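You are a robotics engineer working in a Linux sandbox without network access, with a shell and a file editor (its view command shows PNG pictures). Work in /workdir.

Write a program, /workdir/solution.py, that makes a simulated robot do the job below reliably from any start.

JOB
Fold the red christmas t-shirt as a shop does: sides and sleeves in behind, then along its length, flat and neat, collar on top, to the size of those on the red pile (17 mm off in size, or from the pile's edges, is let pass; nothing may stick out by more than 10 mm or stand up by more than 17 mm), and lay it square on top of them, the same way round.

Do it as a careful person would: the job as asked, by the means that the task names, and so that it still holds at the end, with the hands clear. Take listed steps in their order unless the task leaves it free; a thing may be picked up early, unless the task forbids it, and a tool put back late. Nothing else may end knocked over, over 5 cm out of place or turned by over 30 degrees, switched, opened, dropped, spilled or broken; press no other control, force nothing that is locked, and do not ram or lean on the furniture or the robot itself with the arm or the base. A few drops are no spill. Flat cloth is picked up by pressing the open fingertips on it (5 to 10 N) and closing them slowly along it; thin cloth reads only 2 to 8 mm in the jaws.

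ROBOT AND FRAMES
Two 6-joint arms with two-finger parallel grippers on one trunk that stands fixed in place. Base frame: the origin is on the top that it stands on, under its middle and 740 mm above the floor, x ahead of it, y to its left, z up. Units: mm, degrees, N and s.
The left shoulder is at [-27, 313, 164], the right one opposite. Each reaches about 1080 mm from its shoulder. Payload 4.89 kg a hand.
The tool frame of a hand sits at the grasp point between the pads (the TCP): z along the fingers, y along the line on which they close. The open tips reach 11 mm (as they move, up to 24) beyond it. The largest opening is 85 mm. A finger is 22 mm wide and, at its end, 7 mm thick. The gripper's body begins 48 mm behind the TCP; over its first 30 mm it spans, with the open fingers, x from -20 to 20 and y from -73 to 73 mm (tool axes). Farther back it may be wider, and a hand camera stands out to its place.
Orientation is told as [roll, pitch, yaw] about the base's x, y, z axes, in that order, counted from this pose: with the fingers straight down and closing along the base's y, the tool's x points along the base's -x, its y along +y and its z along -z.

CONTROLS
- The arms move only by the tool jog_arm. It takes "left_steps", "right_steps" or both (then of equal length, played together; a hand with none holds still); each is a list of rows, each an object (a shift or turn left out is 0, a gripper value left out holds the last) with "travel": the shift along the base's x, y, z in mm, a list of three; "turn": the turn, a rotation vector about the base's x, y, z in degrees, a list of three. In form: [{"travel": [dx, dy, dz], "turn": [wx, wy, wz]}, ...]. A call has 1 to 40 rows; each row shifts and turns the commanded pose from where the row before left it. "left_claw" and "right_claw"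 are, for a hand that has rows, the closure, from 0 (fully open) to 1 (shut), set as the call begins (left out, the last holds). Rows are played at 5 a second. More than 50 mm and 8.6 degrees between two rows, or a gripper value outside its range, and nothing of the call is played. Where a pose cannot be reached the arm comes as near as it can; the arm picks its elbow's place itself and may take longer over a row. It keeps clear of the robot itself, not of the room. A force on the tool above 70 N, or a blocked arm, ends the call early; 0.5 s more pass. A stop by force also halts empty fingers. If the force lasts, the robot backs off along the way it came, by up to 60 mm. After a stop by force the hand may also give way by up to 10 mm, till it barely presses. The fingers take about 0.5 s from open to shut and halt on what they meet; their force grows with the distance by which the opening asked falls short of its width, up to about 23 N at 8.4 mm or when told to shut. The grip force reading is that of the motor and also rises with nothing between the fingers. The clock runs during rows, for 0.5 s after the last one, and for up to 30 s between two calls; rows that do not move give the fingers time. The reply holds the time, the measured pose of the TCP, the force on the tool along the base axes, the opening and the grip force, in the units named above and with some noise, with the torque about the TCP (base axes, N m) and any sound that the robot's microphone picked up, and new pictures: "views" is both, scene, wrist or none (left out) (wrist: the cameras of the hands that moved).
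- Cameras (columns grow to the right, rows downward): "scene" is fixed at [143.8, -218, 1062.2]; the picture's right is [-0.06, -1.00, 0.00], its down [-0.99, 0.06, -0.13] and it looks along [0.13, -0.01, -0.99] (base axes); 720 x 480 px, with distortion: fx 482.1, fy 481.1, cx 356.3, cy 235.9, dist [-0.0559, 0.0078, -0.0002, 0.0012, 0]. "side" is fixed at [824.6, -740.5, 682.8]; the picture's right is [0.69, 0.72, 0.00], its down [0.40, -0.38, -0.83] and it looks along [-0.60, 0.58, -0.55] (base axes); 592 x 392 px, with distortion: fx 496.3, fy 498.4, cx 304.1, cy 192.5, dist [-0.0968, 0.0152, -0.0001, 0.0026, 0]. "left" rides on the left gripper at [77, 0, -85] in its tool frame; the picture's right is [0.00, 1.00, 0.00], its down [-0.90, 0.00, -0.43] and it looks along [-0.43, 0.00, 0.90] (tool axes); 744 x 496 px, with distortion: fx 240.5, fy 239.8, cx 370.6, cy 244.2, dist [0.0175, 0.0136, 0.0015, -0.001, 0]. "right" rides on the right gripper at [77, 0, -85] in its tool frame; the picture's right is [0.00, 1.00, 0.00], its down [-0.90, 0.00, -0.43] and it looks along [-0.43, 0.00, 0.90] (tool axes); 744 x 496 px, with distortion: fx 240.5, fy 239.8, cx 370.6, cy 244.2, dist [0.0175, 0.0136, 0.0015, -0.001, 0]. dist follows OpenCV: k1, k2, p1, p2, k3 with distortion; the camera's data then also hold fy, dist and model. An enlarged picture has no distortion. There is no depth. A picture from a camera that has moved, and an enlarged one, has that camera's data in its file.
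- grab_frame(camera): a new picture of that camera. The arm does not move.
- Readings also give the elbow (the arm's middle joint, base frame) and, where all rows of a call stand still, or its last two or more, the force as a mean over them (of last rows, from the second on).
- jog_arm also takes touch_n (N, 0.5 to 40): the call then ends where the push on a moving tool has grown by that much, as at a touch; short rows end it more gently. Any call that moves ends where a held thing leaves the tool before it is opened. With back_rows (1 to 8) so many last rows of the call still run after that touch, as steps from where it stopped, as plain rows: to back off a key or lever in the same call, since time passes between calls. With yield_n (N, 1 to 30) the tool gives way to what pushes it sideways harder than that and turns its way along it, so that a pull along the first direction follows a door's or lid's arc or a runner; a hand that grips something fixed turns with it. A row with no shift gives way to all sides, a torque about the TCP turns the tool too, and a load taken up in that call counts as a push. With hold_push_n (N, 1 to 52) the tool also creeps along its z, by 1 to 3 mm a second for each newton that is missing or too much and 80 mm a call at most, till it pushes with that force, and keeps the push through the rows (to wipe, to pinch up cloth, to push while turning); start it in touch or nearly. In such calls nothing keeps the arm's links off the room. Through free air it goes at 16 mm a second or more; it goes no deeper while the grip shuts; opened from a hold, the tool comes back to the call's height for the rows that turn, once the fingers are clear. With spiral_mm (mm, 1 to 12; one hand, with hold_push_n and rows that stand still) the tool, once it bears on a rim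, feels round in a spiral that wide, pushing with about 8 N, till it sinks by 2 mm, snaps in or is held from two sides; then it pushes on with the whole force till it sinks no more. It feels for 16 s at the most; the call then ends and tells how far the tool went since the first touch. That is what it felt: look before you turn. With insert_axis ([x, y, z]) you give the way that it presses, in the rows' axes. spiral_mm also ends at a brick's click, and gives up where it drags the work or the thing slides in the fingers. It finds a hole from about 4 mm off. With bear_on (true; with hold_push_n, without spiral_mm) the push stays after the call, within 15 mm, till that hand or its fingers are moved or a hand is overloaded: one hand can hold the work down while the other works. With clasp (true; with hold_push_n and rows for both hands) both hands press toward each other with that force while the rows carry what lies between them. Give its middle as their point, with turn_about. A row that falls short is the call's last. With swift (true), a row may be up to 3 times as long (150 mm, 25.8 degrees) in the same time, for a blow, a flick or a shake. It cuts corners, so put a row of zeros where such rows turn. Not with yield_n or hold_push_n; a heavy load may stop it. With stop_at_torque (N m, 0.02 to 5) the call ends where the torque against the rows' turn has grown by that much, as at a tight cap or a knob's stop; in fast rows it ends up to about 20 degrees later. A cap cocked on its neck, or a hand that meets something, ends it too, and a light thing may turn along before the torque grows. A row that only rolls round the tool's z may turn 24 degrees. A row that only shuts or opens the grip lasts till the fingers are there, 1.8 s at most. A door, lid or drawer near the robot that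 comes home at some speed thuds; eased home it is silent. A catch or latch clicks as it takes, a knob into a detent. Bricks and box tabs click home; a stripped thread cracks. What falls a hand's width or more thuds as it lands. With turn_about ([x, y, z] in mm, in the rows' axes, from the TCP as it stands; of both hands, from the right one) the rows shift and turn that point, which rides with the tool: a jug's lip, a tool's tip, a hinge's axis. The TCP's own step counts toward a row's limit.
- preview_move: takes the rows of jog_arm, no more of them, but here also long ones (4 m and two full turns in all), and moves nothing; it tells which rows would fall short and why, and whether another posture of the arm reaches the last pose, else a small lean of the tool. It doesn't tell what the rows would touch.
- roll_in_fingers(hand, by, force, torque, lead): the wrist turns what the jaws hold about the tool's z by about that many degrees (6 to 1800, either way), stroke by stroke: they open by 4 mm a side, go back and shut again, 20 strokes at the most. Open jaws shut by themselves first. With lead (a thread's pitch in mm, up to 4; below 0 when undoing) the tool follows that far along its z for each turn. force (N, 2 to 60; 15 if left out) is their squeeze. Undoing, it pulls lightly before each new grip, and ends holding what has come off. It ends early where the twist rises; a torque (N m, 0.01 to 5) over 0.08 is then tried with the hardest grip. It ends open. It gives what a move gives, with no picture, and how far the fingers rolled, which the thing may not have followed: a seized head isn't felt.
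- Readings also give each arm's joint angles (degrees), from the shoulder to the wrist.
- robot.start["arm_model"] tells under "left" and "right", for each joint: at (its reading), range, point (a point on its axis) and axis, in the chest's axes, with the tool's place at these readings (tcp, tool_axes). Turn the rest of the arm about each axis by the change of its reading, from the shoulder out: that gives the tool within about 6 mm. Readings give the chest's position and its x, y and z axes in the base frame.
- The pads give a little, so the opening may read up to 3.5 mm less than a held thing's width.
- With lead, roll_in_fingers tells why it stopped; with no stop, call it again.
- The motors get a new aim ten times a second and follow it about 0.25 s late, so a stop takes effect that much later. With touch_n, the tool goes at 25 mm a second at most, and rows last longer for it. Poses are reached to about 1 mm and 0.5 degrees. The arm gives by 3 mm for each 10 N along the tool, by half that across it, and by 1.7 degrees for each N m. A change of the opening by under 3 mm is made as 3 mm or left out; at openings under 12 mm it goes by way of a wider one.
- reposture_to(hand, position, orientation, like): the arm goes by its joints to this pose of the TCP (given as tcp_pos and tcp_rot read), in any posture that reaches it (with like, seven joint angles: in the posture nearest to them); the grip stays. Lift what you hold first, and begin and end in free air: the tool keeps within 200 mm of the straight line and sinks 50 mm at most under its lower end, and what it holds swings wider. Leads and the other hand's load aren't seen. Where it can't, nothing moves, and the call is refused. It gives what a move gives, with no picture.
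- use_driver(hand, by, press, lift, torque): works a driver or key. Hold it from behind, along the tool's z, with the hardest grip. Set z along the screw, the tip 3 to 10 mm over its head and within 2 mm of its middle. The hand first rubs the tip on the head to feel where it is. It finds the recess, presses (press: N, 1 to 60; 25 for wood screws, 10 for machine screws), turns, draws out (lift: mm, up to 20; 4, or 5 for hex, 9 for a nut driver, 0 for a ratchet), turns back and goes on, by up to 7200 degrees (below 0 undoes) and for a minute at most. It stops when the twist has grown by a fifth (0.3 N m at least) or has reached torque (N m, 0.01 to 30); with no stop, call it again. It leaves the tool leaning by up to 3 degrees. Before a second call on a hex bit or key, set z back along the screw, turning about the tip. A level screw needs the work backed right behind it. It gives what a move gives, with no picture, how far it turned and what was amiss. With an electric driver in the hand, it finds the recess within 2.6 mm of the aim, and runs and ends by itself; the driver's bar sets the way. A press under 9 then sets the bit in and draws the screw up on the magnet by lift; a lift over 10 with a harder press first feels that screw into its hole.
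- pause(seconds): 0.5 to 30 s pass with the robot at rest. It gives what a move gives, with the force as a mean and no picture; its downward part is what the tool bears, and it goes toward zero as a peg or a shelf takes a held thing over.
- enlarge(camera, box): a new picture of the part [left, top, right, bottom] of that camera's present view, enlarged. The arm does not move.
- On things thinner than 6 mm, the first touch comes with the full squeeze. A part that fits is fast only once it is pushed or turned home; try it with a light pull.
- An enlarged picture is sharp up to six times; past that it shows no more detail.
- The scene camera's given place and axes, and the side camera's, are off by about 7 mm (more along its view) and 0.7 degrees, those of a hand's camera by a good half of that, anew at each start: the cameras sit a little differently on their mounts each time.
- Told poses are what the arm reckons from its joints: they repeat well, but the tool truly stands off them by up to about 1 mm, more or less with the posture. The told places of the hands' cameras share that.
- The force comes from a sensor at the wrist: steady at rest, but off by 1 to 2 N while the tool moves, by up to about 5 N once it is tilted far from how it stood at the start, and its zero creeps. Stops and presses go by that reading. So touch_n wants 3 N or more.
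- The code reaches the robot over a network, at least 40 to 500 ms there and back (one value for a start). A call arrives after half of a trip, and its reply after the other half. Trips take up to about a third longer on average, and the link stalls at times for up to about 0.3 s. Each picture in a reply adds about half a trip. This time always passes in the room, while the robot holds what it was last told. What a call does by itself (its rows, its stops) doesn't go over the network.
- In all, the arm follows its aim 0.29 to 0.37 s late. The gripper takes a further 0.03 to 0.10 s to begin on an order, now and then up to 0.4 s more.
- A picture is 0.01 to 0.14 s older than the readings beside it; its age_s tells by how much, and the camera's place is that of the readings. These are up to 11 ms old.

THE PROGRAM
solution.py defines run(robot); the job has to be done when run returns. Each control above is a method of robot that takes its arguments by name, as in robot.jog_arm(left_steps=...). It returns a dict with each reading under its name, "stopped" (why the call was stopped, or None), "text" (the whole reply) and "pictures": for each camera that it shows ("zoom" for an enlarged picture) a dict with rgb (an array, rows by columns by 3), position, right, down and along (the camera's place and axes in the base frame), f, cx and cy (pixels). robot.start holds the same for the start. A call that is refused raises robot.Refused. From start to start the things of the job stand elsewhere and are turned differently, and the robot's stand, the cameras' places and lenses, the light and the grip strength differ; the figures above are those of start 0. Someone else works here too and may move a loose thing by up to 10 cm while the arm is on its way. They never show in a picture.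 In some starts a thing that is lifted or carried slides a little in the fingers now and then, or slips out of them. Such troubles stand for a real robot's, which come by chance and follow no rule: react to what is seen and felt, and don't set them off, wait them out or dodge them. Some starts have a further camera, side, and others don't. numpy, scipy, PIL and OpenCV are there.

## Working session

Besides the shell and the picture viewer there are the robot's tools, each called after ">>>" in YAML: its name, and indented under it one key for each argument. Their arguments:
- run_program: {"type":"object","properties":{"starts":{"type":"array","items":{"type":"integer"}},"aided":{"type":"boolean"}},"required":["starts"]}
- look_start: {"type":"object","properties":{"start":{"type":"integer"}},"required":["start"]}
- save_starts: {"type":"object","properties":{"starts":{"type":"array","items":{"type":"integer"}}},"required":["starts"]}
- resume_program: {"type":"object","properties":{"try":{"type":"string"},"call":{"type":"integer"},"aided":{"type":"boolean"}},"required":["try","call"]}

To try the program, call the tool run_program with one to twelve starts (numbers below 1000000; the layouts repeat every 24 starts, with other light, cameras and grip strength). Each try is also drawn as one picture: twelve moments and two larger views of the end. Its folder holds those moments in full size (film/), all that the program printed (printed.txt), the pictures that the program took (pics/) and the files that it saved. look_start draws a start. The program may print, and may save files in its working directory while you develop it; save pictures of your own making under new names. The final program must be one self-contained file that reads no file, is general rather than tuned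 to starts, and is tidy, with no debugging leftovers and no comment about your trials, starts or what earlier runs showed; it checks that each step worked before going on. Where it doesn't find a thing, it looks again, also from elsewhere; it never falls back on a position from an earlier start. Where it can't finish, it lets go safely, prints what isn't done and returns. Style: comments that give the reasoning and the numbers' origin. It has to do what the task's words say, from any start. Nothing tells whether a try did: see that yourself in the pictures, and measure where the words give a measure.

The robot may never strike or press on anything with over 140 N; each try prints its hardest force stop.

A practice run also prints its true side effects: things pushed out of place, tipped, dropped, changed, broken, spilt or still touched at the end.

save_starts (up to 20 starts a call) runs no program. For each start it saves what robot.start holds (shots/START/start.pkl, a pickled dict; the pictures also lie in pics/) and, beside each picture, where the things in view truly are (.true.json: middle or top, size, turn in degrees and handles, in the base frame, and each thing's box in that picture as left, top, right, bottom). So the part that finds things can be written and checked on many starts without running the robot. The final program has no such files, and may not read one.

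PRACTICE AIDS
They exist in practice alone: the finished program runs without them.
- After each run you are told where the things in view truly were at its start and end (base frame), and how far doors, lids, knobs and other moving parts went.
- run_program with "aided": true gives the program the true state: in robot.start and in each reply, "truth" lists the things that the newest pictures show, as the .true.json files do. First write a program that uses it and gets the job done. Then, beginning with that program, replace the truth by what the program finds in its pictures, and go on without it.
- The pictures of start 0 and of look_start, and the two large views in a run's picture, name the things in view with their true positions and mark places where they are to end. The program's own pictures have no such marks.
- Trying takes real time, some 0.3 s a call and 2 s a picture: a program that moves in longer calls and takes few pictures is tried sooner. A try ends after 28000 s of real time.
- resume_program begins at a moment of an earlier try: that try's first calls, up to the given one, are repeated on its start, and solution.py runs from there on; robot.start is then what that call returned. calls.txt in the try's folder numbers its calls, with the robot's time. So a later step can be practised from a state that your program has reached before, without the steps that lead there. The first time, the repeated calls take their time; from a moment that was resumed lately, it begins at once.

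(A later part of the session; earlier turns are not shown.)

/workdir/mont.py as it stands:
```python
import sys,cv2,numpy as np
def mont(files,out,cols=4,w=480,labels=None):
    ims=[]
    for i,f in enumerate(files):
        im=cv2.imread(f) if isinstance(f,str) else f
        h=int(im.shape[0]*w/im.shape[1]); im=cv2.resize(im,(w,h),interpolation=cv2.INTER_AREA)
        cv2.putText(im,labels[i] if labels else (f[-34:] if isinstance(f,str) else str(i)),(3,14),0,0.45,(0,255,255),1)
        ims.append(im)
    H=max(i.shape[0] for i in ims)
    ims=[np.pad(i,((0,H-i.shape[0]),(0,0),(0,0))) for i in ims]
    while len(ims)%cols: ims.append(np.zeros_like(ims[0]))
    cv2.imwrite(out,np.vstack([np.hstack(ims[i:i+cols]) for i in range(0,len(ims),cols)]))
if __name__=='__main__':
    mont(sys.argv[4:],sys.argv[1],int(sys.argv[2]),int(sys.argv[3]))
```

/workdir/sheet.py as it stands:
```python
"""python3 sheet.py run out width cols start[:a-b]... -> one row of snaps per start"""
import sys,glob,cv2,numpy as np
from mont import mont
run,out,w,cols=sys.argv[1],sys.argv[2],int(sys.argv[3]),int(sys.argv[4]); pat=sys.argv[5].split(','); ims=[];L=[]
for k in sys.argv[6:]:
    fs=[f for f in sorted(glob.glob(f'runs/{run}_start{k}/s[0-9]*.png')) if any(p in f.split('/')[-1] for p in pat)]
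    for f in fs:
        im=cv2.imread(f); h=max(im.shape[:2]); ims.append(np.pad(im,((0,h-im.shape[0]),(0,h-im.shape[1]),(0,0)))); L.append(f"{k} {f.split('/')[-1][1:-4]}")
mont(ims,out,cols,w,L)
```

View /workdir/v/m.png

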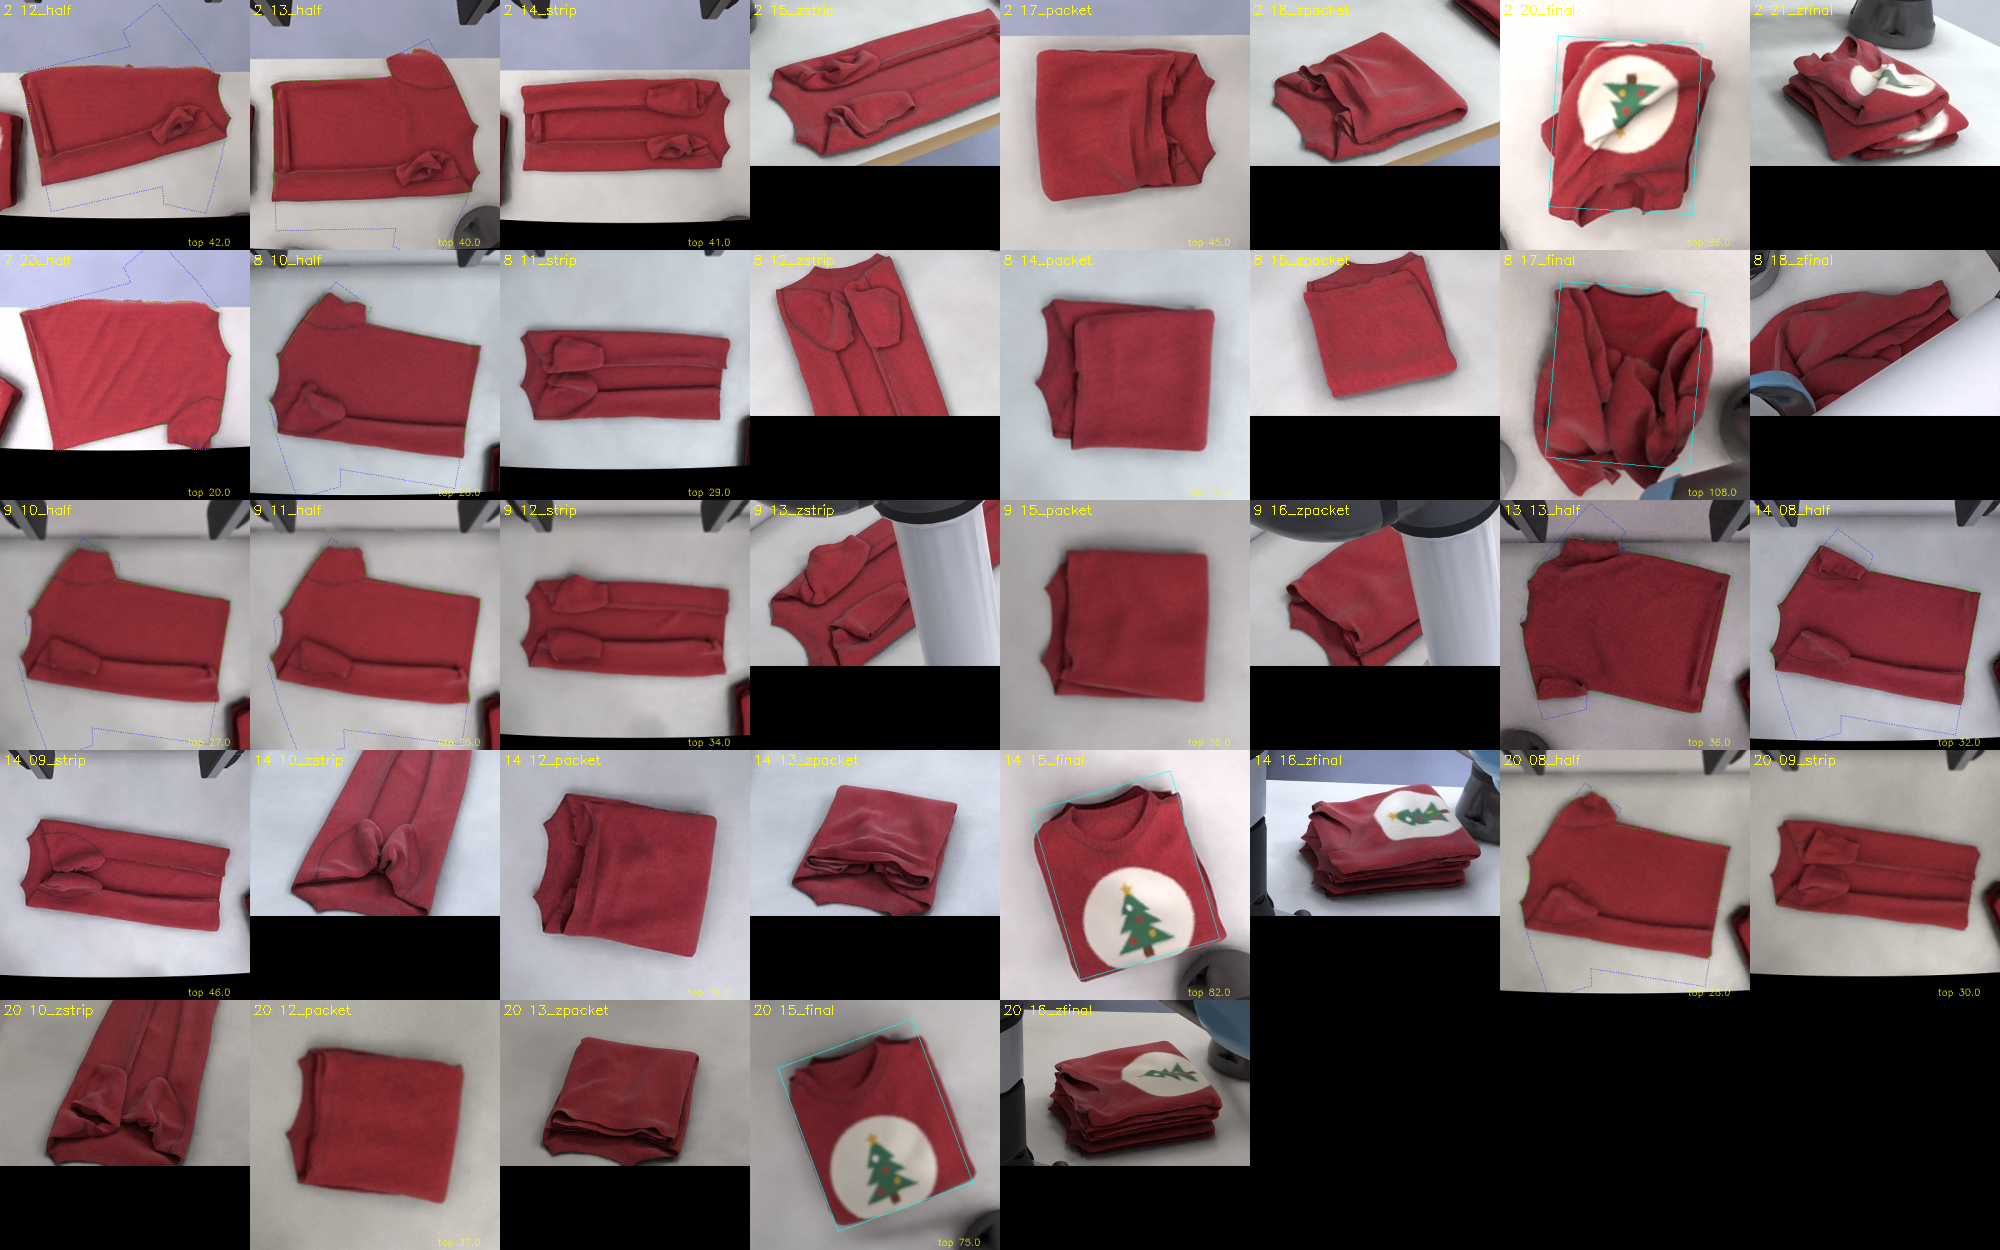

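```bash
cd /workdir; python3 sheet.py 020 v/m.png 200 10 strip,packet,hang,final,wlift $(ls -d runs/020_start* | sed 's/.*start//' | sort -n); grep -h -E "^(strip|packet)" runs/019_start*/log.txt runs/020_start*/log.txt | cut -c1-330
```

```text
strip [192.7, 437.9] [92, 93, 95, 96, 96, 96, 95, 95, 95, 95, 95, 95, 96] [89, 90, 92, 93, 93, 93, 93, 94, 93, 94, 96, 96, 95] (-0, 423.2) (0.53, 421.4)
packet [193.6, 232.7] [[2, 215], [3, 216]] [96, 96, 95, 93, 91, 95] [96, 95, 94, 95, 97, 96]
strip [198.5, 447.7] [89, 91, 93, 95, 96, 97, 98, 98, 98, 97, 97, 96, 94] [93, 95, 96, 97, 98, 98, 99, 98, 97, 97, 98, 99, 99] (-0, 430.0) (0.58, 431.1)
packet [206.9, 242.8] [[3, 223], [7, 218]] [101, 102, 100, 100, 101, 101] [97, 101, 98, 95, 88, 87]
strip [195.9, 439.9] [89, 88, 87, 89, 92, 91, 91, 91, 92, 95, 97, 98, 96] [94, 94, 95, 97, 98, 98, 97, 97, 97, 96, 97, 98, 95] (3.4, 425.2) (-0, 437.3)
packet [191.8, 229.4] [[4, 211], [2, 221]] [95, 93, 92, 95, 95, 96] [94, 96, 95, 94, 95, 96]
strip [192, 446.1] [0, 95, 95, 93, 92, 89, 87, 90, 90, 92, 93, 96, 95] [78, 82, 85, 88, 90, 92, 93, 94, 94, 96, 96, 96, 95] (21, 421.6) (2.1, 445.0)
packet [200.6, 235] [[1, 207], [0, 233]] [93, 94, 94, 95, 95, 99] [99, 96, 98, 99, 100, 100]
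strip [205.4, 436.7] [83, 90, 93, 96, 97, 99, 101, 101, 102, 102, 103, 102, 101] [97, 99, 99, 99, 99, 99, 98, 95, 93, 93, 103, 90, 84] (-0, 424.4) (5.4, 420.6)
packet [202.1, 224.2] [[1, 209], [5, 198]] [100, 99, 99, 100, 101, 99] [99, 100, 99, 99, 99, 98]
strip [206.4, 444.6] [87, 96, 96, 96, 94, 92, 90, 87, 84, 91, 100, 94, 62] [72, 77, 78, 81, 82, 82, 81, 80, 79, 89, 103, 83, 73] (8, 375.0) (15.2, 393.0)
packet [210.9, 252.4] [[7, 169], [6, 167]] [88, 88, 90, 91, 100, 96] [86, 87, 85, 89, 104, 83]
strip [229.7, 443] [75, 75, 77, 77, 76, 75, 72, 69, 95, 106, 115, 96, 53] [104, 107, 106, 106, 103, 101, 99, 97, 94, 102, 114, 92, 81] (3.3, 372.6) (1.71, 439.6)
strip [210.8, 450] [105, 104, 103, 103, 102, 100, 97, 94, 90, 91, 97, 99, 75] [70, 72, 74, 75, 76, 76, 75, 74, 73, 83, 102, 91, 58] (6.9, 439.2) (49.6, 369.0)
packet [211.5, 243] [[8, 186], [91, 157]] [97, 105, 105, 104, 102, 106] [76, 77, 76, 91, 106, 73]
strip [184.7, 444.6] [74, 78, 81, 84, 87, 90, 92, 92, 91, 91, 88, 87, 83] [92, 91, 89, 86, 83, 80, 76, 73, 81, 83, 88, 87, 53] (8, 431.1) (5.1, 360.8)
packet [182.6, 244] [[0, 230], [5, 183]] [91, 88, 90, 91, 88, 88] [82, 85, 87, 89, 90, 88]
strip [186.1, 438.5] [87, 89, 88, 87, 87, 86, 84, 82, 80, 85, 93, 76, 74] [80, 81, 84, 89, 90, 91, 92, 91, 90, 91, 93, 91, 86] (0, 412.7) (0.53, 422.7)
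packet [183, 229.7] [[6, 207], [0, 217]] [89, 91, 89, 88, 90, 90] [87, 87, 87, 90, 91, 91]
strip [267.7, 462.7] [55, 61, 69, 77, 86, 97, 108, 120, 124, 130, 132, 133, 124] [0, 58, 134, 121, 110, 98, 88, 78, 68, 104, 117, 126, 128] (87.4, 446.3) (46.7, 414.3)
strip [198, 450.7] [98, 99, 99, 99, 98, 98, 97, 93, 86, 88, 94, 96, 73] [74, 78, 83, 86, 90, 93, 95, 97, 98, 97, 96, 93, 85] (1.41, 392.3) (5.9, 431.9)
packet [200.7, 238.8] [[5, 190], [1, 221]] [97, 99, 99, 100, 100, 99] [97, 99, 99, 100, 99, 94]
strip [204.4, 433.6] [79, 80, 81, 82, 82, 84, 84, 82, 80, 87, 94, 102, 75] [102, 102, 101, 100, 95, 91, 87, 84, 82, 90, 101, 76, 57] (1, 415.3) (2.5, 362.5)
packet [201.9, 235.7] [[3, 174], [3, 176]] [94, 91, 90, 88, 94, 95] [83, 86, 88, 91, 101, 88]
```

View /workdir/v/m.png

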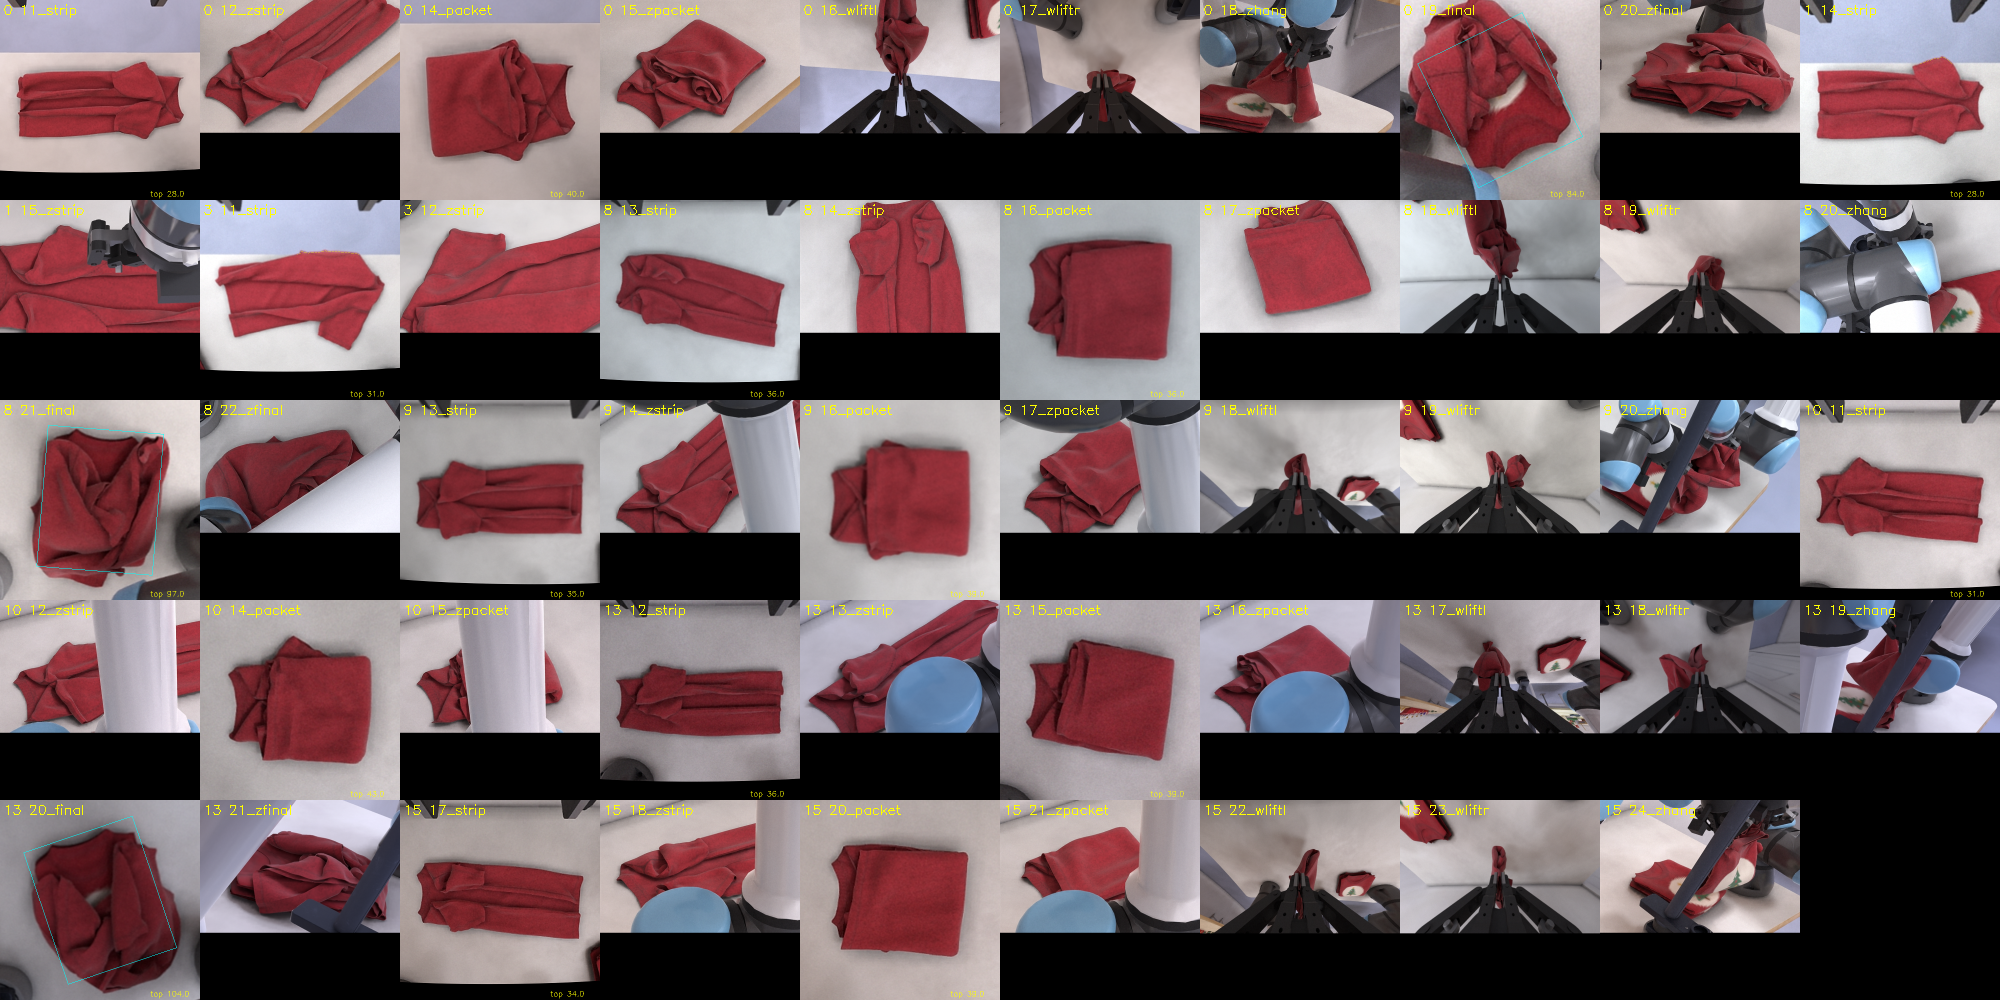

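```bash
cd /workdir; python3 sheet.py 020 v/m.png 200 10 shirt 0 1 3 8 9 10 12 13 15 17 19 22; for k in 0 1 3 8 9 10 12 13 15 17 19 22; do echo "== $k: $(grep -h -E '^(spread|span|TROUBLE|hem )' runs/020_start$k/log.txt | cut -c1-48 | sed 's/False/-/g; s/True/T/g; s/, //g; s/spread//' | tr '\n' ';')"; done
```

```text
== 0:  0.2 [----] -;span 469.9; 0.38 [T-TT] -;span 468.6; 0.37 [TTTT] -;hem 106.1 -73.9 0 [10] [27560.3] [0.21-0.9;span 305.0; 0.64 [TTTT] -;hem 0.23 0.23 -1000 [01] [27560.3] [0.21-0;span 319.8; 0.59 [TTTT] -;hem -2.4 -2.4 -1000 [01] [27560.3] [0.21-0;span 318.7;
== 1:  0.19 [----] -;span 450.5; 0.33 [T--T] -;span 420.5; 0.26 [-T-T] T;span 502.4; 0.38 [TTTT] -;hem 102.9 -77.1 0 [10] [273.531.2] [0.21-0;span 300.4; 0.53 [TTTT] T;hem -5.1 -5.1 0 [01] [273.531.2] [0.21-0.9;span 313.8; 0.6 [TTTT] T;hem 0.17 -179.8 1000 [10] [273.531.2] [0.21,;span 316.2;TROUBLE the sides are not folded to the pile's w; 0.31 [-T--] -;span 411.8; 0.21 [----] T;span 512.8;
== 3:  0.18 [----] -;span 488.1; 0.28 [T-TT] -;span 447.3; 0.31 [TT-T] -;hem 106.5 -73.5 0 [10] [276.541.6] [0.21-0;span 315.0; 0.7 [TTTT] -;hem -0.86 -0.86 -1000 [01] [276.541.6] [0.21;span 310.5; 0.57 [TTTT] -;hem -2.5 -2.5 -1000 [01] [276.541.6] [0.21;span 315.5;TROUBLE the sides are not folded to the pile's w; 0.36 [-T-T] -;span 538.8; 0.25 [T-TT] -;span 459.4;
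== 8:  0.2 [----] -;span 439.1; 0.25 [T---] -;span 511.2; 0.41 [-TTT] T;TROUBLE the fingers caught no cloth ['lay_by_sle; 0.46 [--TT] T;span 495.6; 0.38 [T-TT] -;span 497.1; 0.5 [TTTT] -;hem -104.9 75.1 0 [10] [330-78.7] [0.170.9;span 312.1;
== 9:  0.19 [----] -;span 458.1; 0.31 [TT--] -;hem -28.0 -28.0 0 [01] [316.5-106.5] [0.18;span 300.7; 0.45 [TTT-] -;hem 13.0 13.0 0 [01] [316.5-106.5] [0.180.;TROUBLE the fingers caught no cloth ['lay_by_hem; 0.48 [T-T-] -;span 536.3; 0.43 [-TTT] -;span 482.0; 0.48 [TTTT] -;hem -97.8 82.2 0 [10] [316.5-106.5] [0.180;span 301.0;TROUBLE there is no free way ['lay_on_pile:1548'; 0.16 [----] -;TROUBLE the shirt's tail is not to be seen ['lay; 0.14 [----] -;TROUBLE the shirt's tail is not to be seen ['lay;
== 10:  0.19 [----] -;span 465.2; 0.43 [-TTT] -;span 416.7; 0.42 [TTTT] -;hem -102.9 77.1 0 [10] [328.5-40.8] [0.180;span 314.7; 0.73 [TT-T] T;hem -0.44 179.6 1000 [10] [328.5-40.8] [0.18;span 319.8; 0.9 [TTTT] -;hem 3.6 3.6 -1000 [01] [328.5-40.8] [0.180;span 309.6;TROUBLE the hands can't reach there ['job:1567',; 0.21 [----] -;span 383.8; 0.2 [----] -;span 501.5;
== 12:  0.18 [----] -;span 466.9; 0.2 [----] -;span 537.4; 0.31 [-TTT] -;span 449.9; 0.37 [T-TT] -;span 515.5; 0.29 [-TTT] -;span 464.3; 0.3 [--TT] T;span 539.9; 0.43 [T-TT] T;span 392.0; 0.4 [-TTT] -;span 484.9; 0.27 [-T-T] -;span 489.3;
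== 13:  0.2 [----] -;span 491.6; 0.27 [-TTT] -;span 424.5; 0.34 [TT-T] -;hem -98.2 81.8 0 [10] [265.5-26.8] [0.180.;span 314.0; 0.84 [TTTT] T;hem -0.69 179.3 1000 [10] [265.5-26.8] [0.18;span 307.5; 0.63 [TT-T] -;hem -5.0 -5.0 -1000 [01] [265.5-26.8] [0.18,;span 297.0;
== 15:  0.19 [----] -;span 475.0; 0.27 [TT--] -;hem -166.3 13.7 0 [10] [315-61.9] [0.180.9;span 311.0; 0.38 [--T-] T;span 485.7; 0.3 [TTT-] -;hem 171.4 -8.6 0 [10] [315-61.9] [0.180.98;span 255.5; 0.44 [T-T-] -;span 476.5; 0.33 [T-TT] -;span 385.9; 0.41 [TTTT] T;hem -97.4 82.6 0 [10] [315-61.9] [0.180.98;span 311.2; 0.74 [TT-T] -;hem -2.7 -2.7 -1000 [01] [315-61.9] [0.180;span 303.0; 0.74 [TT-T] -;hem -0.14 -0.14 -1000 [01] [315-61.9] [0.18,;TROUBLE the fingers caught no cloth ['lay_by_hem;TROUBLE there is no free way ['lay_on_pile:1548';
== 17:  0.2 [----] -;span 486.6; 0.32 [-TTT] T;span 445.4; 0.41 [T-TT] -;span 501.4; 0.32 [T-T-] -;TROUBLE a move ended early: stopped in row 9 (ri; 0.16 [----] -;span 460.4; 0.37 [T-TT] -;TROUBLE a move ended early: stopped in row 17 (r; 0.39 [--T-] -;span 518.8; 0.5 [TTTT] T;hem -104.7 75.3 0 [10] [324-96.5] [0.180.9;span 294.0; 0.68 [TT-T] -;hem -0.08 -0.08 -1000 [01] [324-96.5] [0.18,;TROUBLE a move ended early: stopped in row 3 (le; 0.48 [-T-T] -;span 535.8; 0.4 [T--T] -;span 474.0;
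== 19:  0.18 [----] -;span 466.2; 0.27 [--TT] -;span 454.8; 0.42 [TTTT] -;hem 106.9 -73.1 0 [10] [273.593.9] [0.21-0;span 306.0; 0.55 [TTTT] -;hem -3.9 -3.9 0 [01] [273.593.9] [0.21-0.9;span 303.0;TROUBLE the first fold lies too far from its lin; 0.27 [T---] -;span 506.1; 0.33 [-TTT] -;span 415.1; 0.36 [TTTT] -;hem 105.6 -74.4 0 [10] [273.593.9] [0.21-0;span 302.7; 0.51 [TTTT] T;hem -6.1 -6.1 0 [01] [273.593.9] [0.21-0.9;span 305.3; 0.64 [TTTT] T;hem 1.86 -178.1 1000 [10] [273.593.9] [0.21,;span 309.8;
== 22:  0.19 [----] -;span 498.7; 0.36 [T--T] -;span 491.2; 0.4 [T-TT] -;span 474.2; 0.48 [T-TT] -;span 493.4; 0.25 [TT-T] -;hem -6.1 -6.1 0 [01] [330-79.2] [0.170.98];TROUBLE a move ended early: stopped in row 3 (le; 0.13 [----] -;span 483.7; 0.52 [TTTT] -;hem -104.6 75.4 0 [10] [330-79.2] [0.170.9;span 318.2; 0.84 [TTTT] T;hem 1.13 181.1 1000 [10] [330-79.2] [0.170;span 317.1;
```

View /workdir/v/m.png

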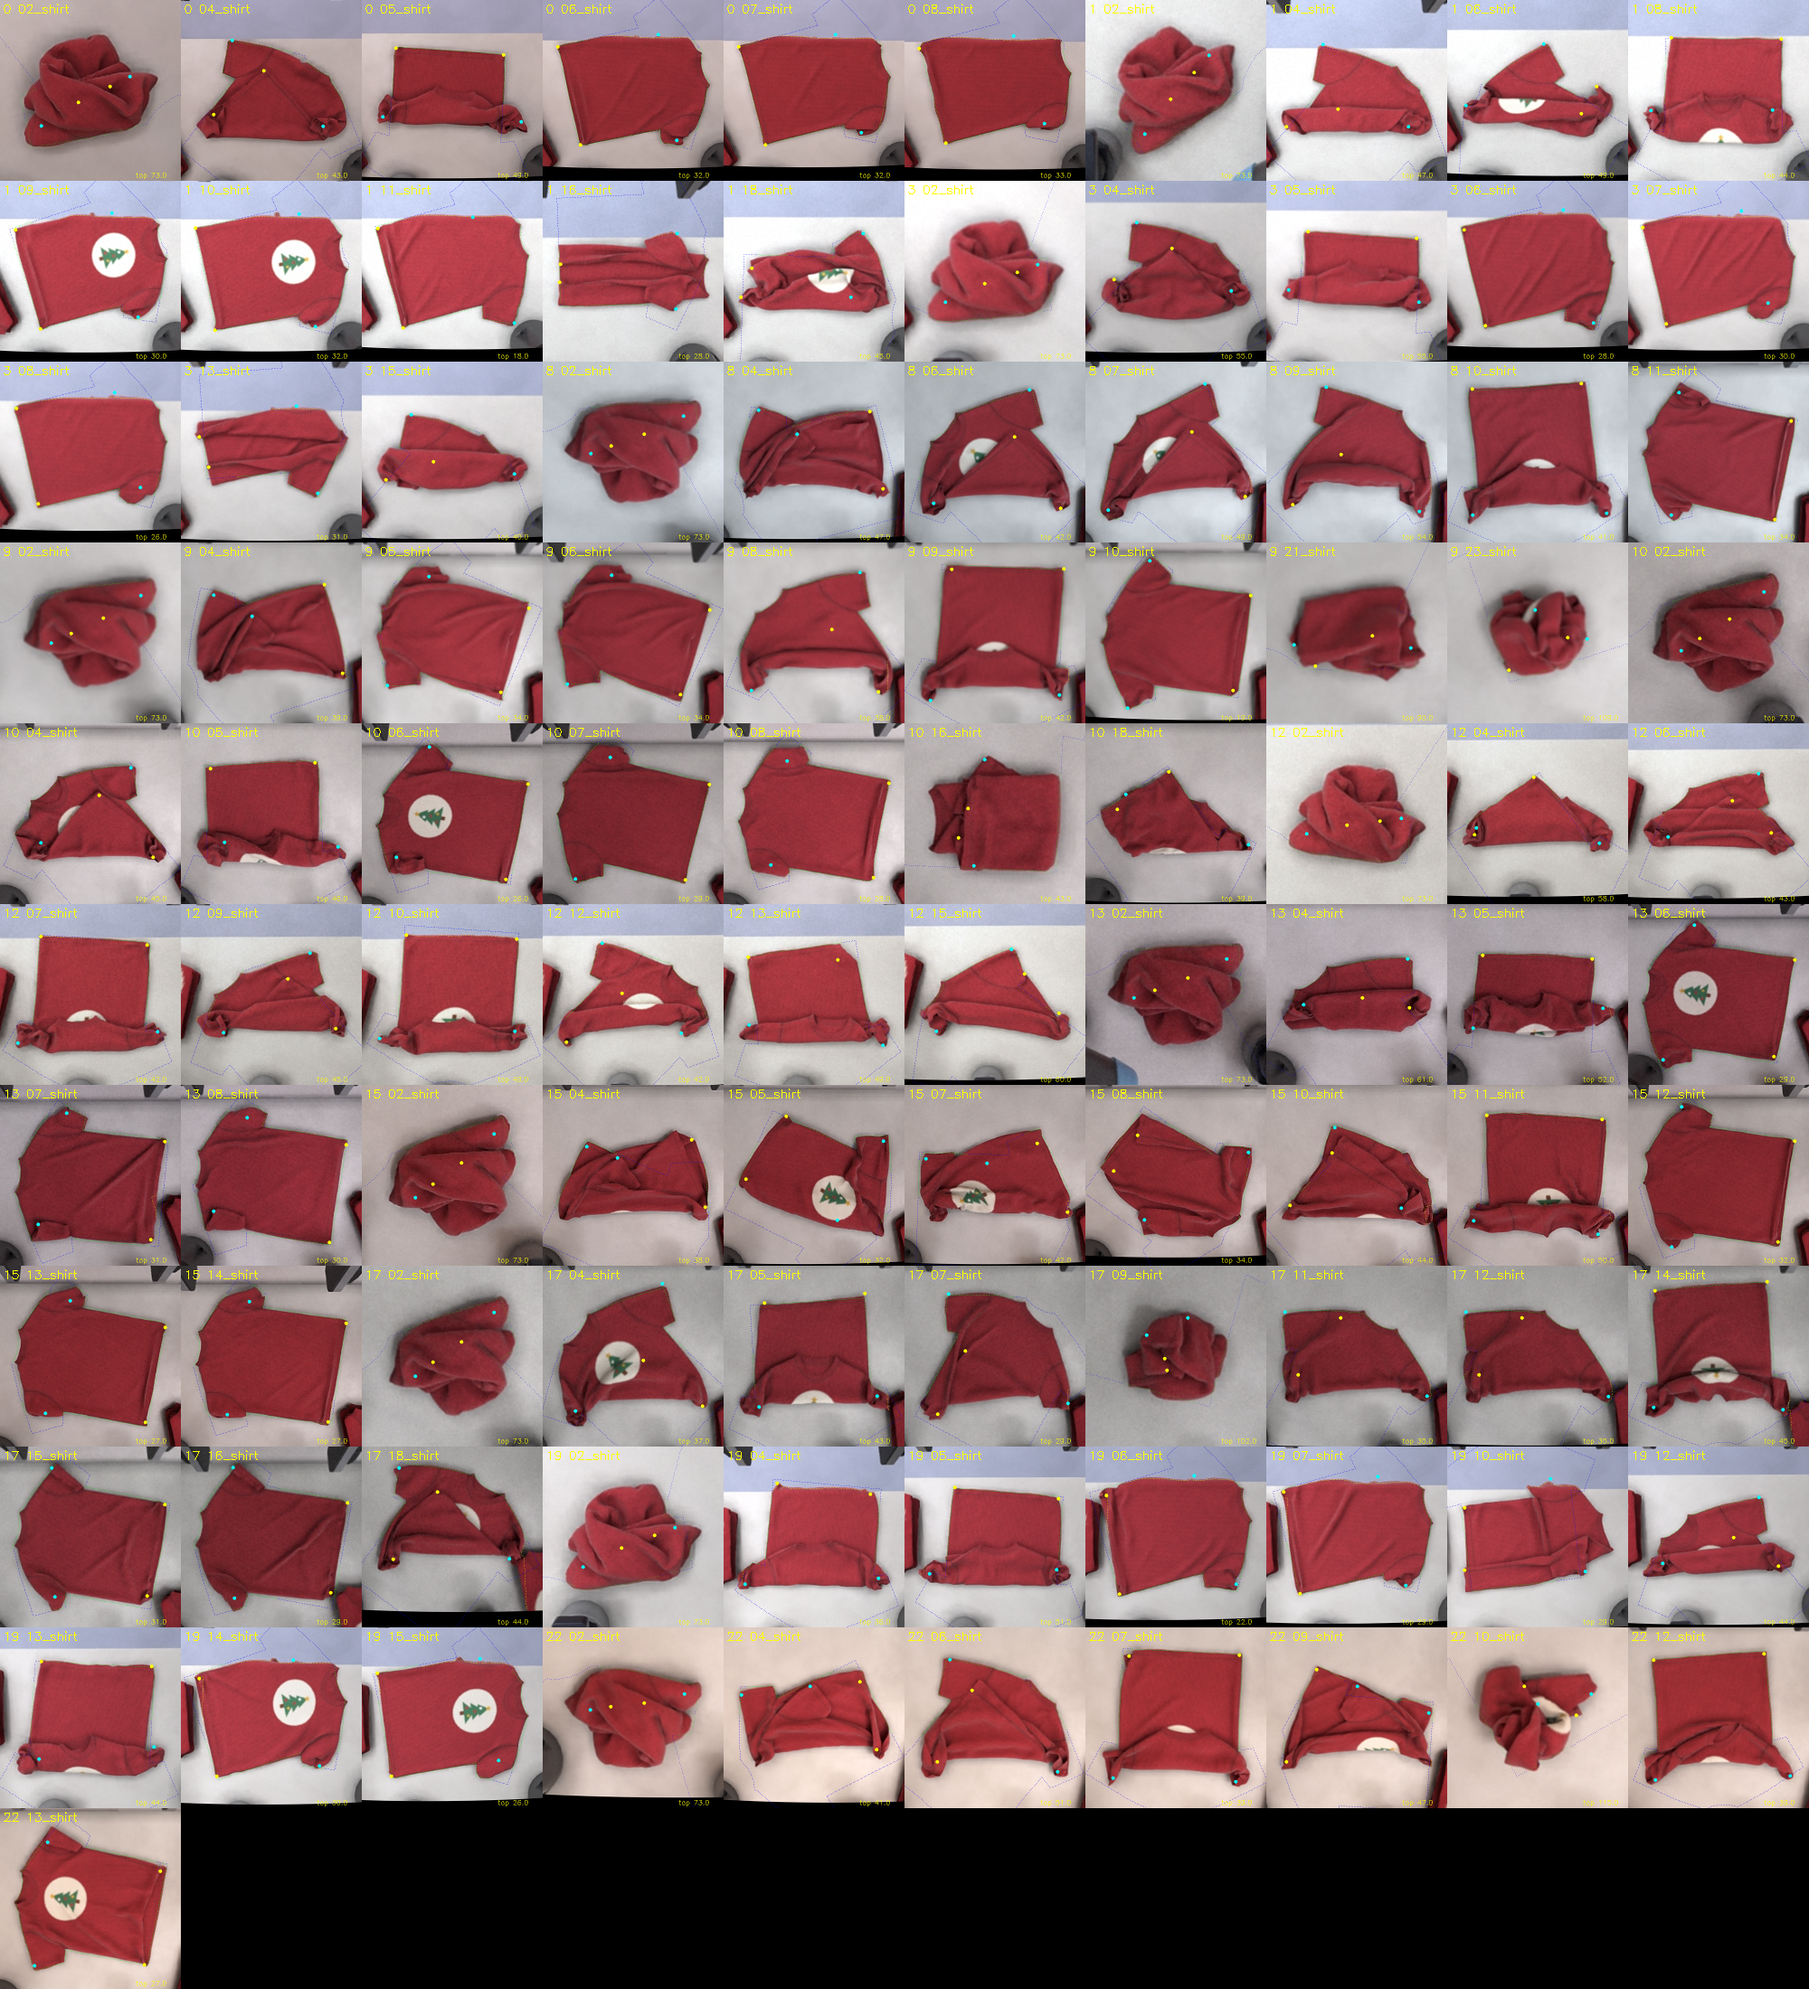

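```bash
cd /workdir; ls runs/020_start12 runs/020_start12/pics | head -70; head -c 700 runs/020_start12/pics/*010*.json; echo; head -30 runs/020_start12/calls.txt | cut -c1-150; cat t13.py | head -30; nproc; free -g
```

```text
runs/020_start12:
calls.txt
film
film.png
log.txt
pics
printed.txt
s01_pile.png
s02_shirt.png
s03_tail.png
s04_shirt.png
s05_tail.png
s06_shirt.png
s07_shirt.png
s08_tail.png
s09_shirt.png
s10_shirt.png
s11_tail.png
s12_shirt.png
s13_shirt.png
s14_tail.png
s15_shirt.png
s16_tail.png
solution.py
table.pkl

runs/020_start12/pics:
000_left.json
000_left.png
000_right.json
000_right.png
000_scene.json
000_scene.png
000_side.json
000_side.png
006_left.json
006_left.png
010_right.json
010_right.png
013_left.json
013_left.png
017_left.json
017_left.png
021_left.json
021_left.png
025_left.json
025_left.png
029_right.json
029_right.png
033_right.json
033_right.png
036_right.json
036_right.png
040_right.json
040_right.png
044_left.json
044_left.png
048_right.json
048_right.png
058_left.json
058_left.png
079_right.json
079_right.png
091_left.json
091_left.png
109_right.json
109_right.png
127_right.json
127_right.png
137_left.json
{"position": [326.5, -185.3, 509.5], "right": [0.9853, 0.0271, -0.1691], "down": [0.0561, -0.984, 0.169], "along": [-0.1618, -0.1759, -0.971], "f": 240.5, "cx": 370.6, "cy": 244.2, "fy": 239.8, "dist": [0.0175, 0.0136, 0.0015, -0.001, 0], "model": "radial", "age_s": 0.034}
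1 0.3 s preview_move
2 0.7 s preview_move
3 1.1 s preview_move
4 7.7 s jog_arm
5 8.0 s grab_frame
6 8.6 s preview_move
7 13.1 s jog_arm
8 13.4 s grab_frame
9 14.3 s preview_move
10 17.5 s jog_arm
11 17.8 s grab_frame
12 18.4 s preview_move
13 22.6 s jog_arm
14 22.9 s grab_frame
15 23.4 s preview_move
16 25.8 s jog_arm
17 26.1 s grab_frame
18 26.7 s preview_move
19 30.9 s jog_arm
20 31.1 s grab_frame
21 31.9 s preview_move
22 36.1 s jog_arm
23 36.4 s grab_frame
24 37.0 s preview_move
25 41.1 s jog_arm
26 41.4 s grab_frame
27 42.0 s preview_move
28 44.3 s jog_arm
29 44.6 s grab_frame
30 45.4 s preview_move
exec(''.join(open(f'src/{f}.py').read() for f in ('a_head','b_arm','c_move','d_see')))
import sys,glob,re,json,time
from util import loadpic
from mont import mont
ims=[];L=[]
for k in (0,14,9,11,2,6,20):
    d=f'runs/013_start{k}'; log=open(d+'/log.txt').read()
    v=[float(x) for x in re.findall(r'-?[\d.]+',re.search(r'calib \d+ (\[.*?\])',log)[1])]; tree=np.array(v[:2])
    n=log.split('calib ')[0].count('calibrate/look')
    F=sorted(f for f in glob.glob(f'{d}/pics/*t.png') if '/000_' not in f)[2:10]
    S=[]
    for f in F:
        p=loadpic(f[:-4]); view=View(p); h=int('right' in f)
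        T=[t for t in view.trees(40.) if length(t-tree)<30]
        j,i=cells(tree); ims.append(np.uint8(view.map(40.))[i-50:i+50,j-50:j+50,::-1].copy()); L.append(f'{k} {len(T)}')
        S+=[(h,p,np.array(view.pixels(t,40.))) for t in T]
    def misfit(x):
        m=x[3:].reshape(2,6)
        return np.concatenate([(View(p,m[h]).pixels(x[:2],x[2])-px)/.5 for h,p,px in S]+[(x[:3]-st[:3])/30,(m/[3,3,3,.3,.3,.3]).ravel()])
    st=np.r_[tree,40,np.zeros(12)]; b=optimize.least_squares(misfit,st,loss='soft_l1',f_scale=2).x
    print(k,len(S),np.round(b,1).tolist(),np.round(misfit(b)[:2*len(S)]/2,1).tolist())
mont(ims,'v/m.png',16,120,L)
2
               total        used        free      shared  buff/cache   available
Mem:               3           0           3           0           0           3
Swap:              0           0           0
```

```bash
cd /workdir; cat util.py | head -40; cat mont.py; sed -n 1,400p runs/020_start12/log.txt | grep -n -B6 -A3 "snap 7 shirt" | cut -c1-200; cat dbg.py | head -30
```

```text
import pickle,json,cv2,numpy as np
def load(i): return pickle.load(open(f'shots/{i}/start.pkl','rb'))
def loadpic(base):
    p=json.load(open(base+'.json')); p={k:(np.array(v) if isinstance(v,list) else v) for k,v in p.items()}
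    p['rgb']=cv2.imread(base+'.png')[:,:,::-1].copy(); return p
def proj(p,X):
    X=np.asarray(X,float)-p['position']
    z=X@p['along']; z=np.where(z<1,1,z); x=X@p['right']/z; y=X@p['down']/z
    k1,k2,p1,p2,k3=p.get('dist',np.zeros(5)); r2=np.minimum(x*x+y*y,6); d=1+k1*r2+k2*r2*r2+k3*r2**3
    xd=x*d+2*p1*x*y+p2*(r2+2*x*x); yd=y*d+p1*(r2+2*y*y)+2*p2*x*y
    return np.stack([p['f']*xd+p['cx'],p.get('fy',p['f'])*yd+p['cy']],-1)
def ortho(p,x0=-450,x1=750,y0=-750,y1=750,s=2.5,z=0):
    xs=np.arange(x1,x0,-s); ys=np.arange(y1,y0,-s)
    X,Y=np.meshgrid(xs,ys,indexing='ij'); uv=proj(p,np.stack([X,Y,np.full_like(X,z)],-1)).astype(np.float32)
    return cv2.remap(p['rgb'][:,:,::-1],uv[...,0],uv[...,1],cv2.INTER_LINEAR)
def gridded(p,x0,x1,y0,y1,s=0.7,z=0,step=50,gain=1.0):
    im=ortho(p,x0,x1,y0,y1,s,z); im=np.clip(im*gain,0,255).astype(np.uint8); ov=im.copy()
    for x in range(int(np.ceil(x0/step))*step,int(x1),step): cv2.line(ov,(0,int((x1-x)/s)),(4000,int((x1-x)/s)),(0,255,0),1); cv2.putText(im,str(x),(0,int((x1-x)/s)),0,.5,(255,0,0))
    for y in range(int(np.ceil(y0/step))*step,int(y1),step): cv2.line(ov,(int((y1-y)/s),0),(int((y1-y)/s),4000),(0,255,0),1); cv2.putText(im,str(y),(int((y1-y)/s),15),0,.5,(255,0,0))
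    return cv2.addWeighted(im,.75,ov,.25,0)
import sys,cv2,numpy as np
def mont(files,out,cols=4,w=480,labels=None):
    ims=[]
    for i,f in enumerate(files):
        im=cv2.imread(f) if isinstance(f,str) else f
        h=int(im.shape[0]*w/im.shape[1]); im=cv2.resize(im,(w,h),interpolation=cv2.INTER_AREA)
        cv2.putText(im,labels[i] if labels else (f[-34:] if isinstance(f,str) else str(i)),(3,14),0,0.45,(0,255,255),1)
        ims.append(im)
    H=max(i.shape[0] for i in ims)
    ims=[np.pad(i,((0,H-i.shape[0]),(0,0),(0,0))) for i in ims]
    while len(ims)%cols: ims.append(np.zeros_like(ims[0]))
    cv2.imwrite(out,np.vstack([np.hstack(ims[i:i+cols]) for i in range(0,len(ims),cols)]))
if __name__=='__main__':
    mont(sys.argv[4:],sys.argv[1],int(sys.argv[2]),int(sys.argv[3]))
123-   lay_towards_robot/release 178.3 | [185,126,22,-90,8,-11] F[0,-1,0] 25.2/0 | [185,-204,22,90,18,15] F[0,0,1] 25.2/0
124-    T [[433, -196, 12], [458, 108, 6], [150, 172, 13], [187, -210, 30]] [214, 1, 6] 0.7 41.0
125-   lay_towards_robot/release 180.4 | [185,126,72,-90,8,-11] F[1,-1,-1] 25.2/0 | [185,-204,72,90,18,15] F[1,0,0] 25.2/0
126-    T [[433, -196, 12], [458, 108, 6], [151, 174, 14], [183, -226, 21]] [214, 1, 6] 0.71 42.0
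127-   shirt/look 185.3 | [381,462,260,-90,3,-1] F[0,0,0] 25.2/0 | [395,-39,380,0,15,0] F[0,0,0] 85.1/0
128-    T [[433, -196, 12], [458, 108, 6], [151, 174, 14], [183, -226, 22]] [214, 1, 6] 0.71 42.0
129:snap 7 shirt top 42.0
130-ready? 0.66 [451, -47.3] 176.2 False
131-spread 0.37 [True, False, True, True] False
132-choice 0.2 [1] 3
def explain(poses,gaps,walls):
    out=[]
    names=['L'+n for n in BALL_LINK]+['R'+n for n in BALL_LINK]+['baseL']*3+['baseR']*3+['post']*6+['pole']*18
    for k,p in enumerate(poses):
        sh=[arm_shape(h,p[h],gaps[h]) for h in (0,1)]; b=np.r_[sh[0][0],sh[1][0]]; o=np.r_[b,STAND_BALLS]
        d=length(b[:,None]-o)-LEAST[1]; i,j=np.unravel_index(d.argmin(),d.shape); w=[(d.min(),names[i]+'-'+names[j])]
        for h in (0,1): w.append((sh[h][1].min(),'LR'[h]+['far','near','roll','swing'][sh[h][1].argmin()]))
        for n,off in walls: e=off-b@n-np.tile(BALL_RADIUS,2); w.append((e.min(),names[e.argmin()]+'-wall'))
        m=min(w); out.append(f"   {k} {np.round(p).astype(int).tolist()} {m[0]:.0f} {m[1]}")
    return '\n'.join(out)
_mr=make_room; HIST=[]
def make_room(way,gaps,walls,*a):
    r=_mr(way,gaps,walls,*a); HIST.append((r,list(gaps),walls)); return r
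_ch=Arms.choose
def ch(s,*a,**k):
    HIST.clear(); c=None
    try:
        c=_ch(s,*a,**k); return c
    finally:
        if (c is None or c.cost>P.get('show',999)) and HIST:
            r,g,w=min(HIST,key=lambda h:h[0][1]); print(traceback.extract_stack()[-2].name,[(round(h[0][1]),round(h[0][2])) for h in HIST]); print(explain(r[0],g,w))
Arms.choose=ch
_mv=Arms.move
def mv(s,*a,**k):
    try: _mv(s,*a,**k)
    except Trouble: r,g,w=HIST[-1]; print(explain(r[0],g,w)); raise
Arms.move=mv
```

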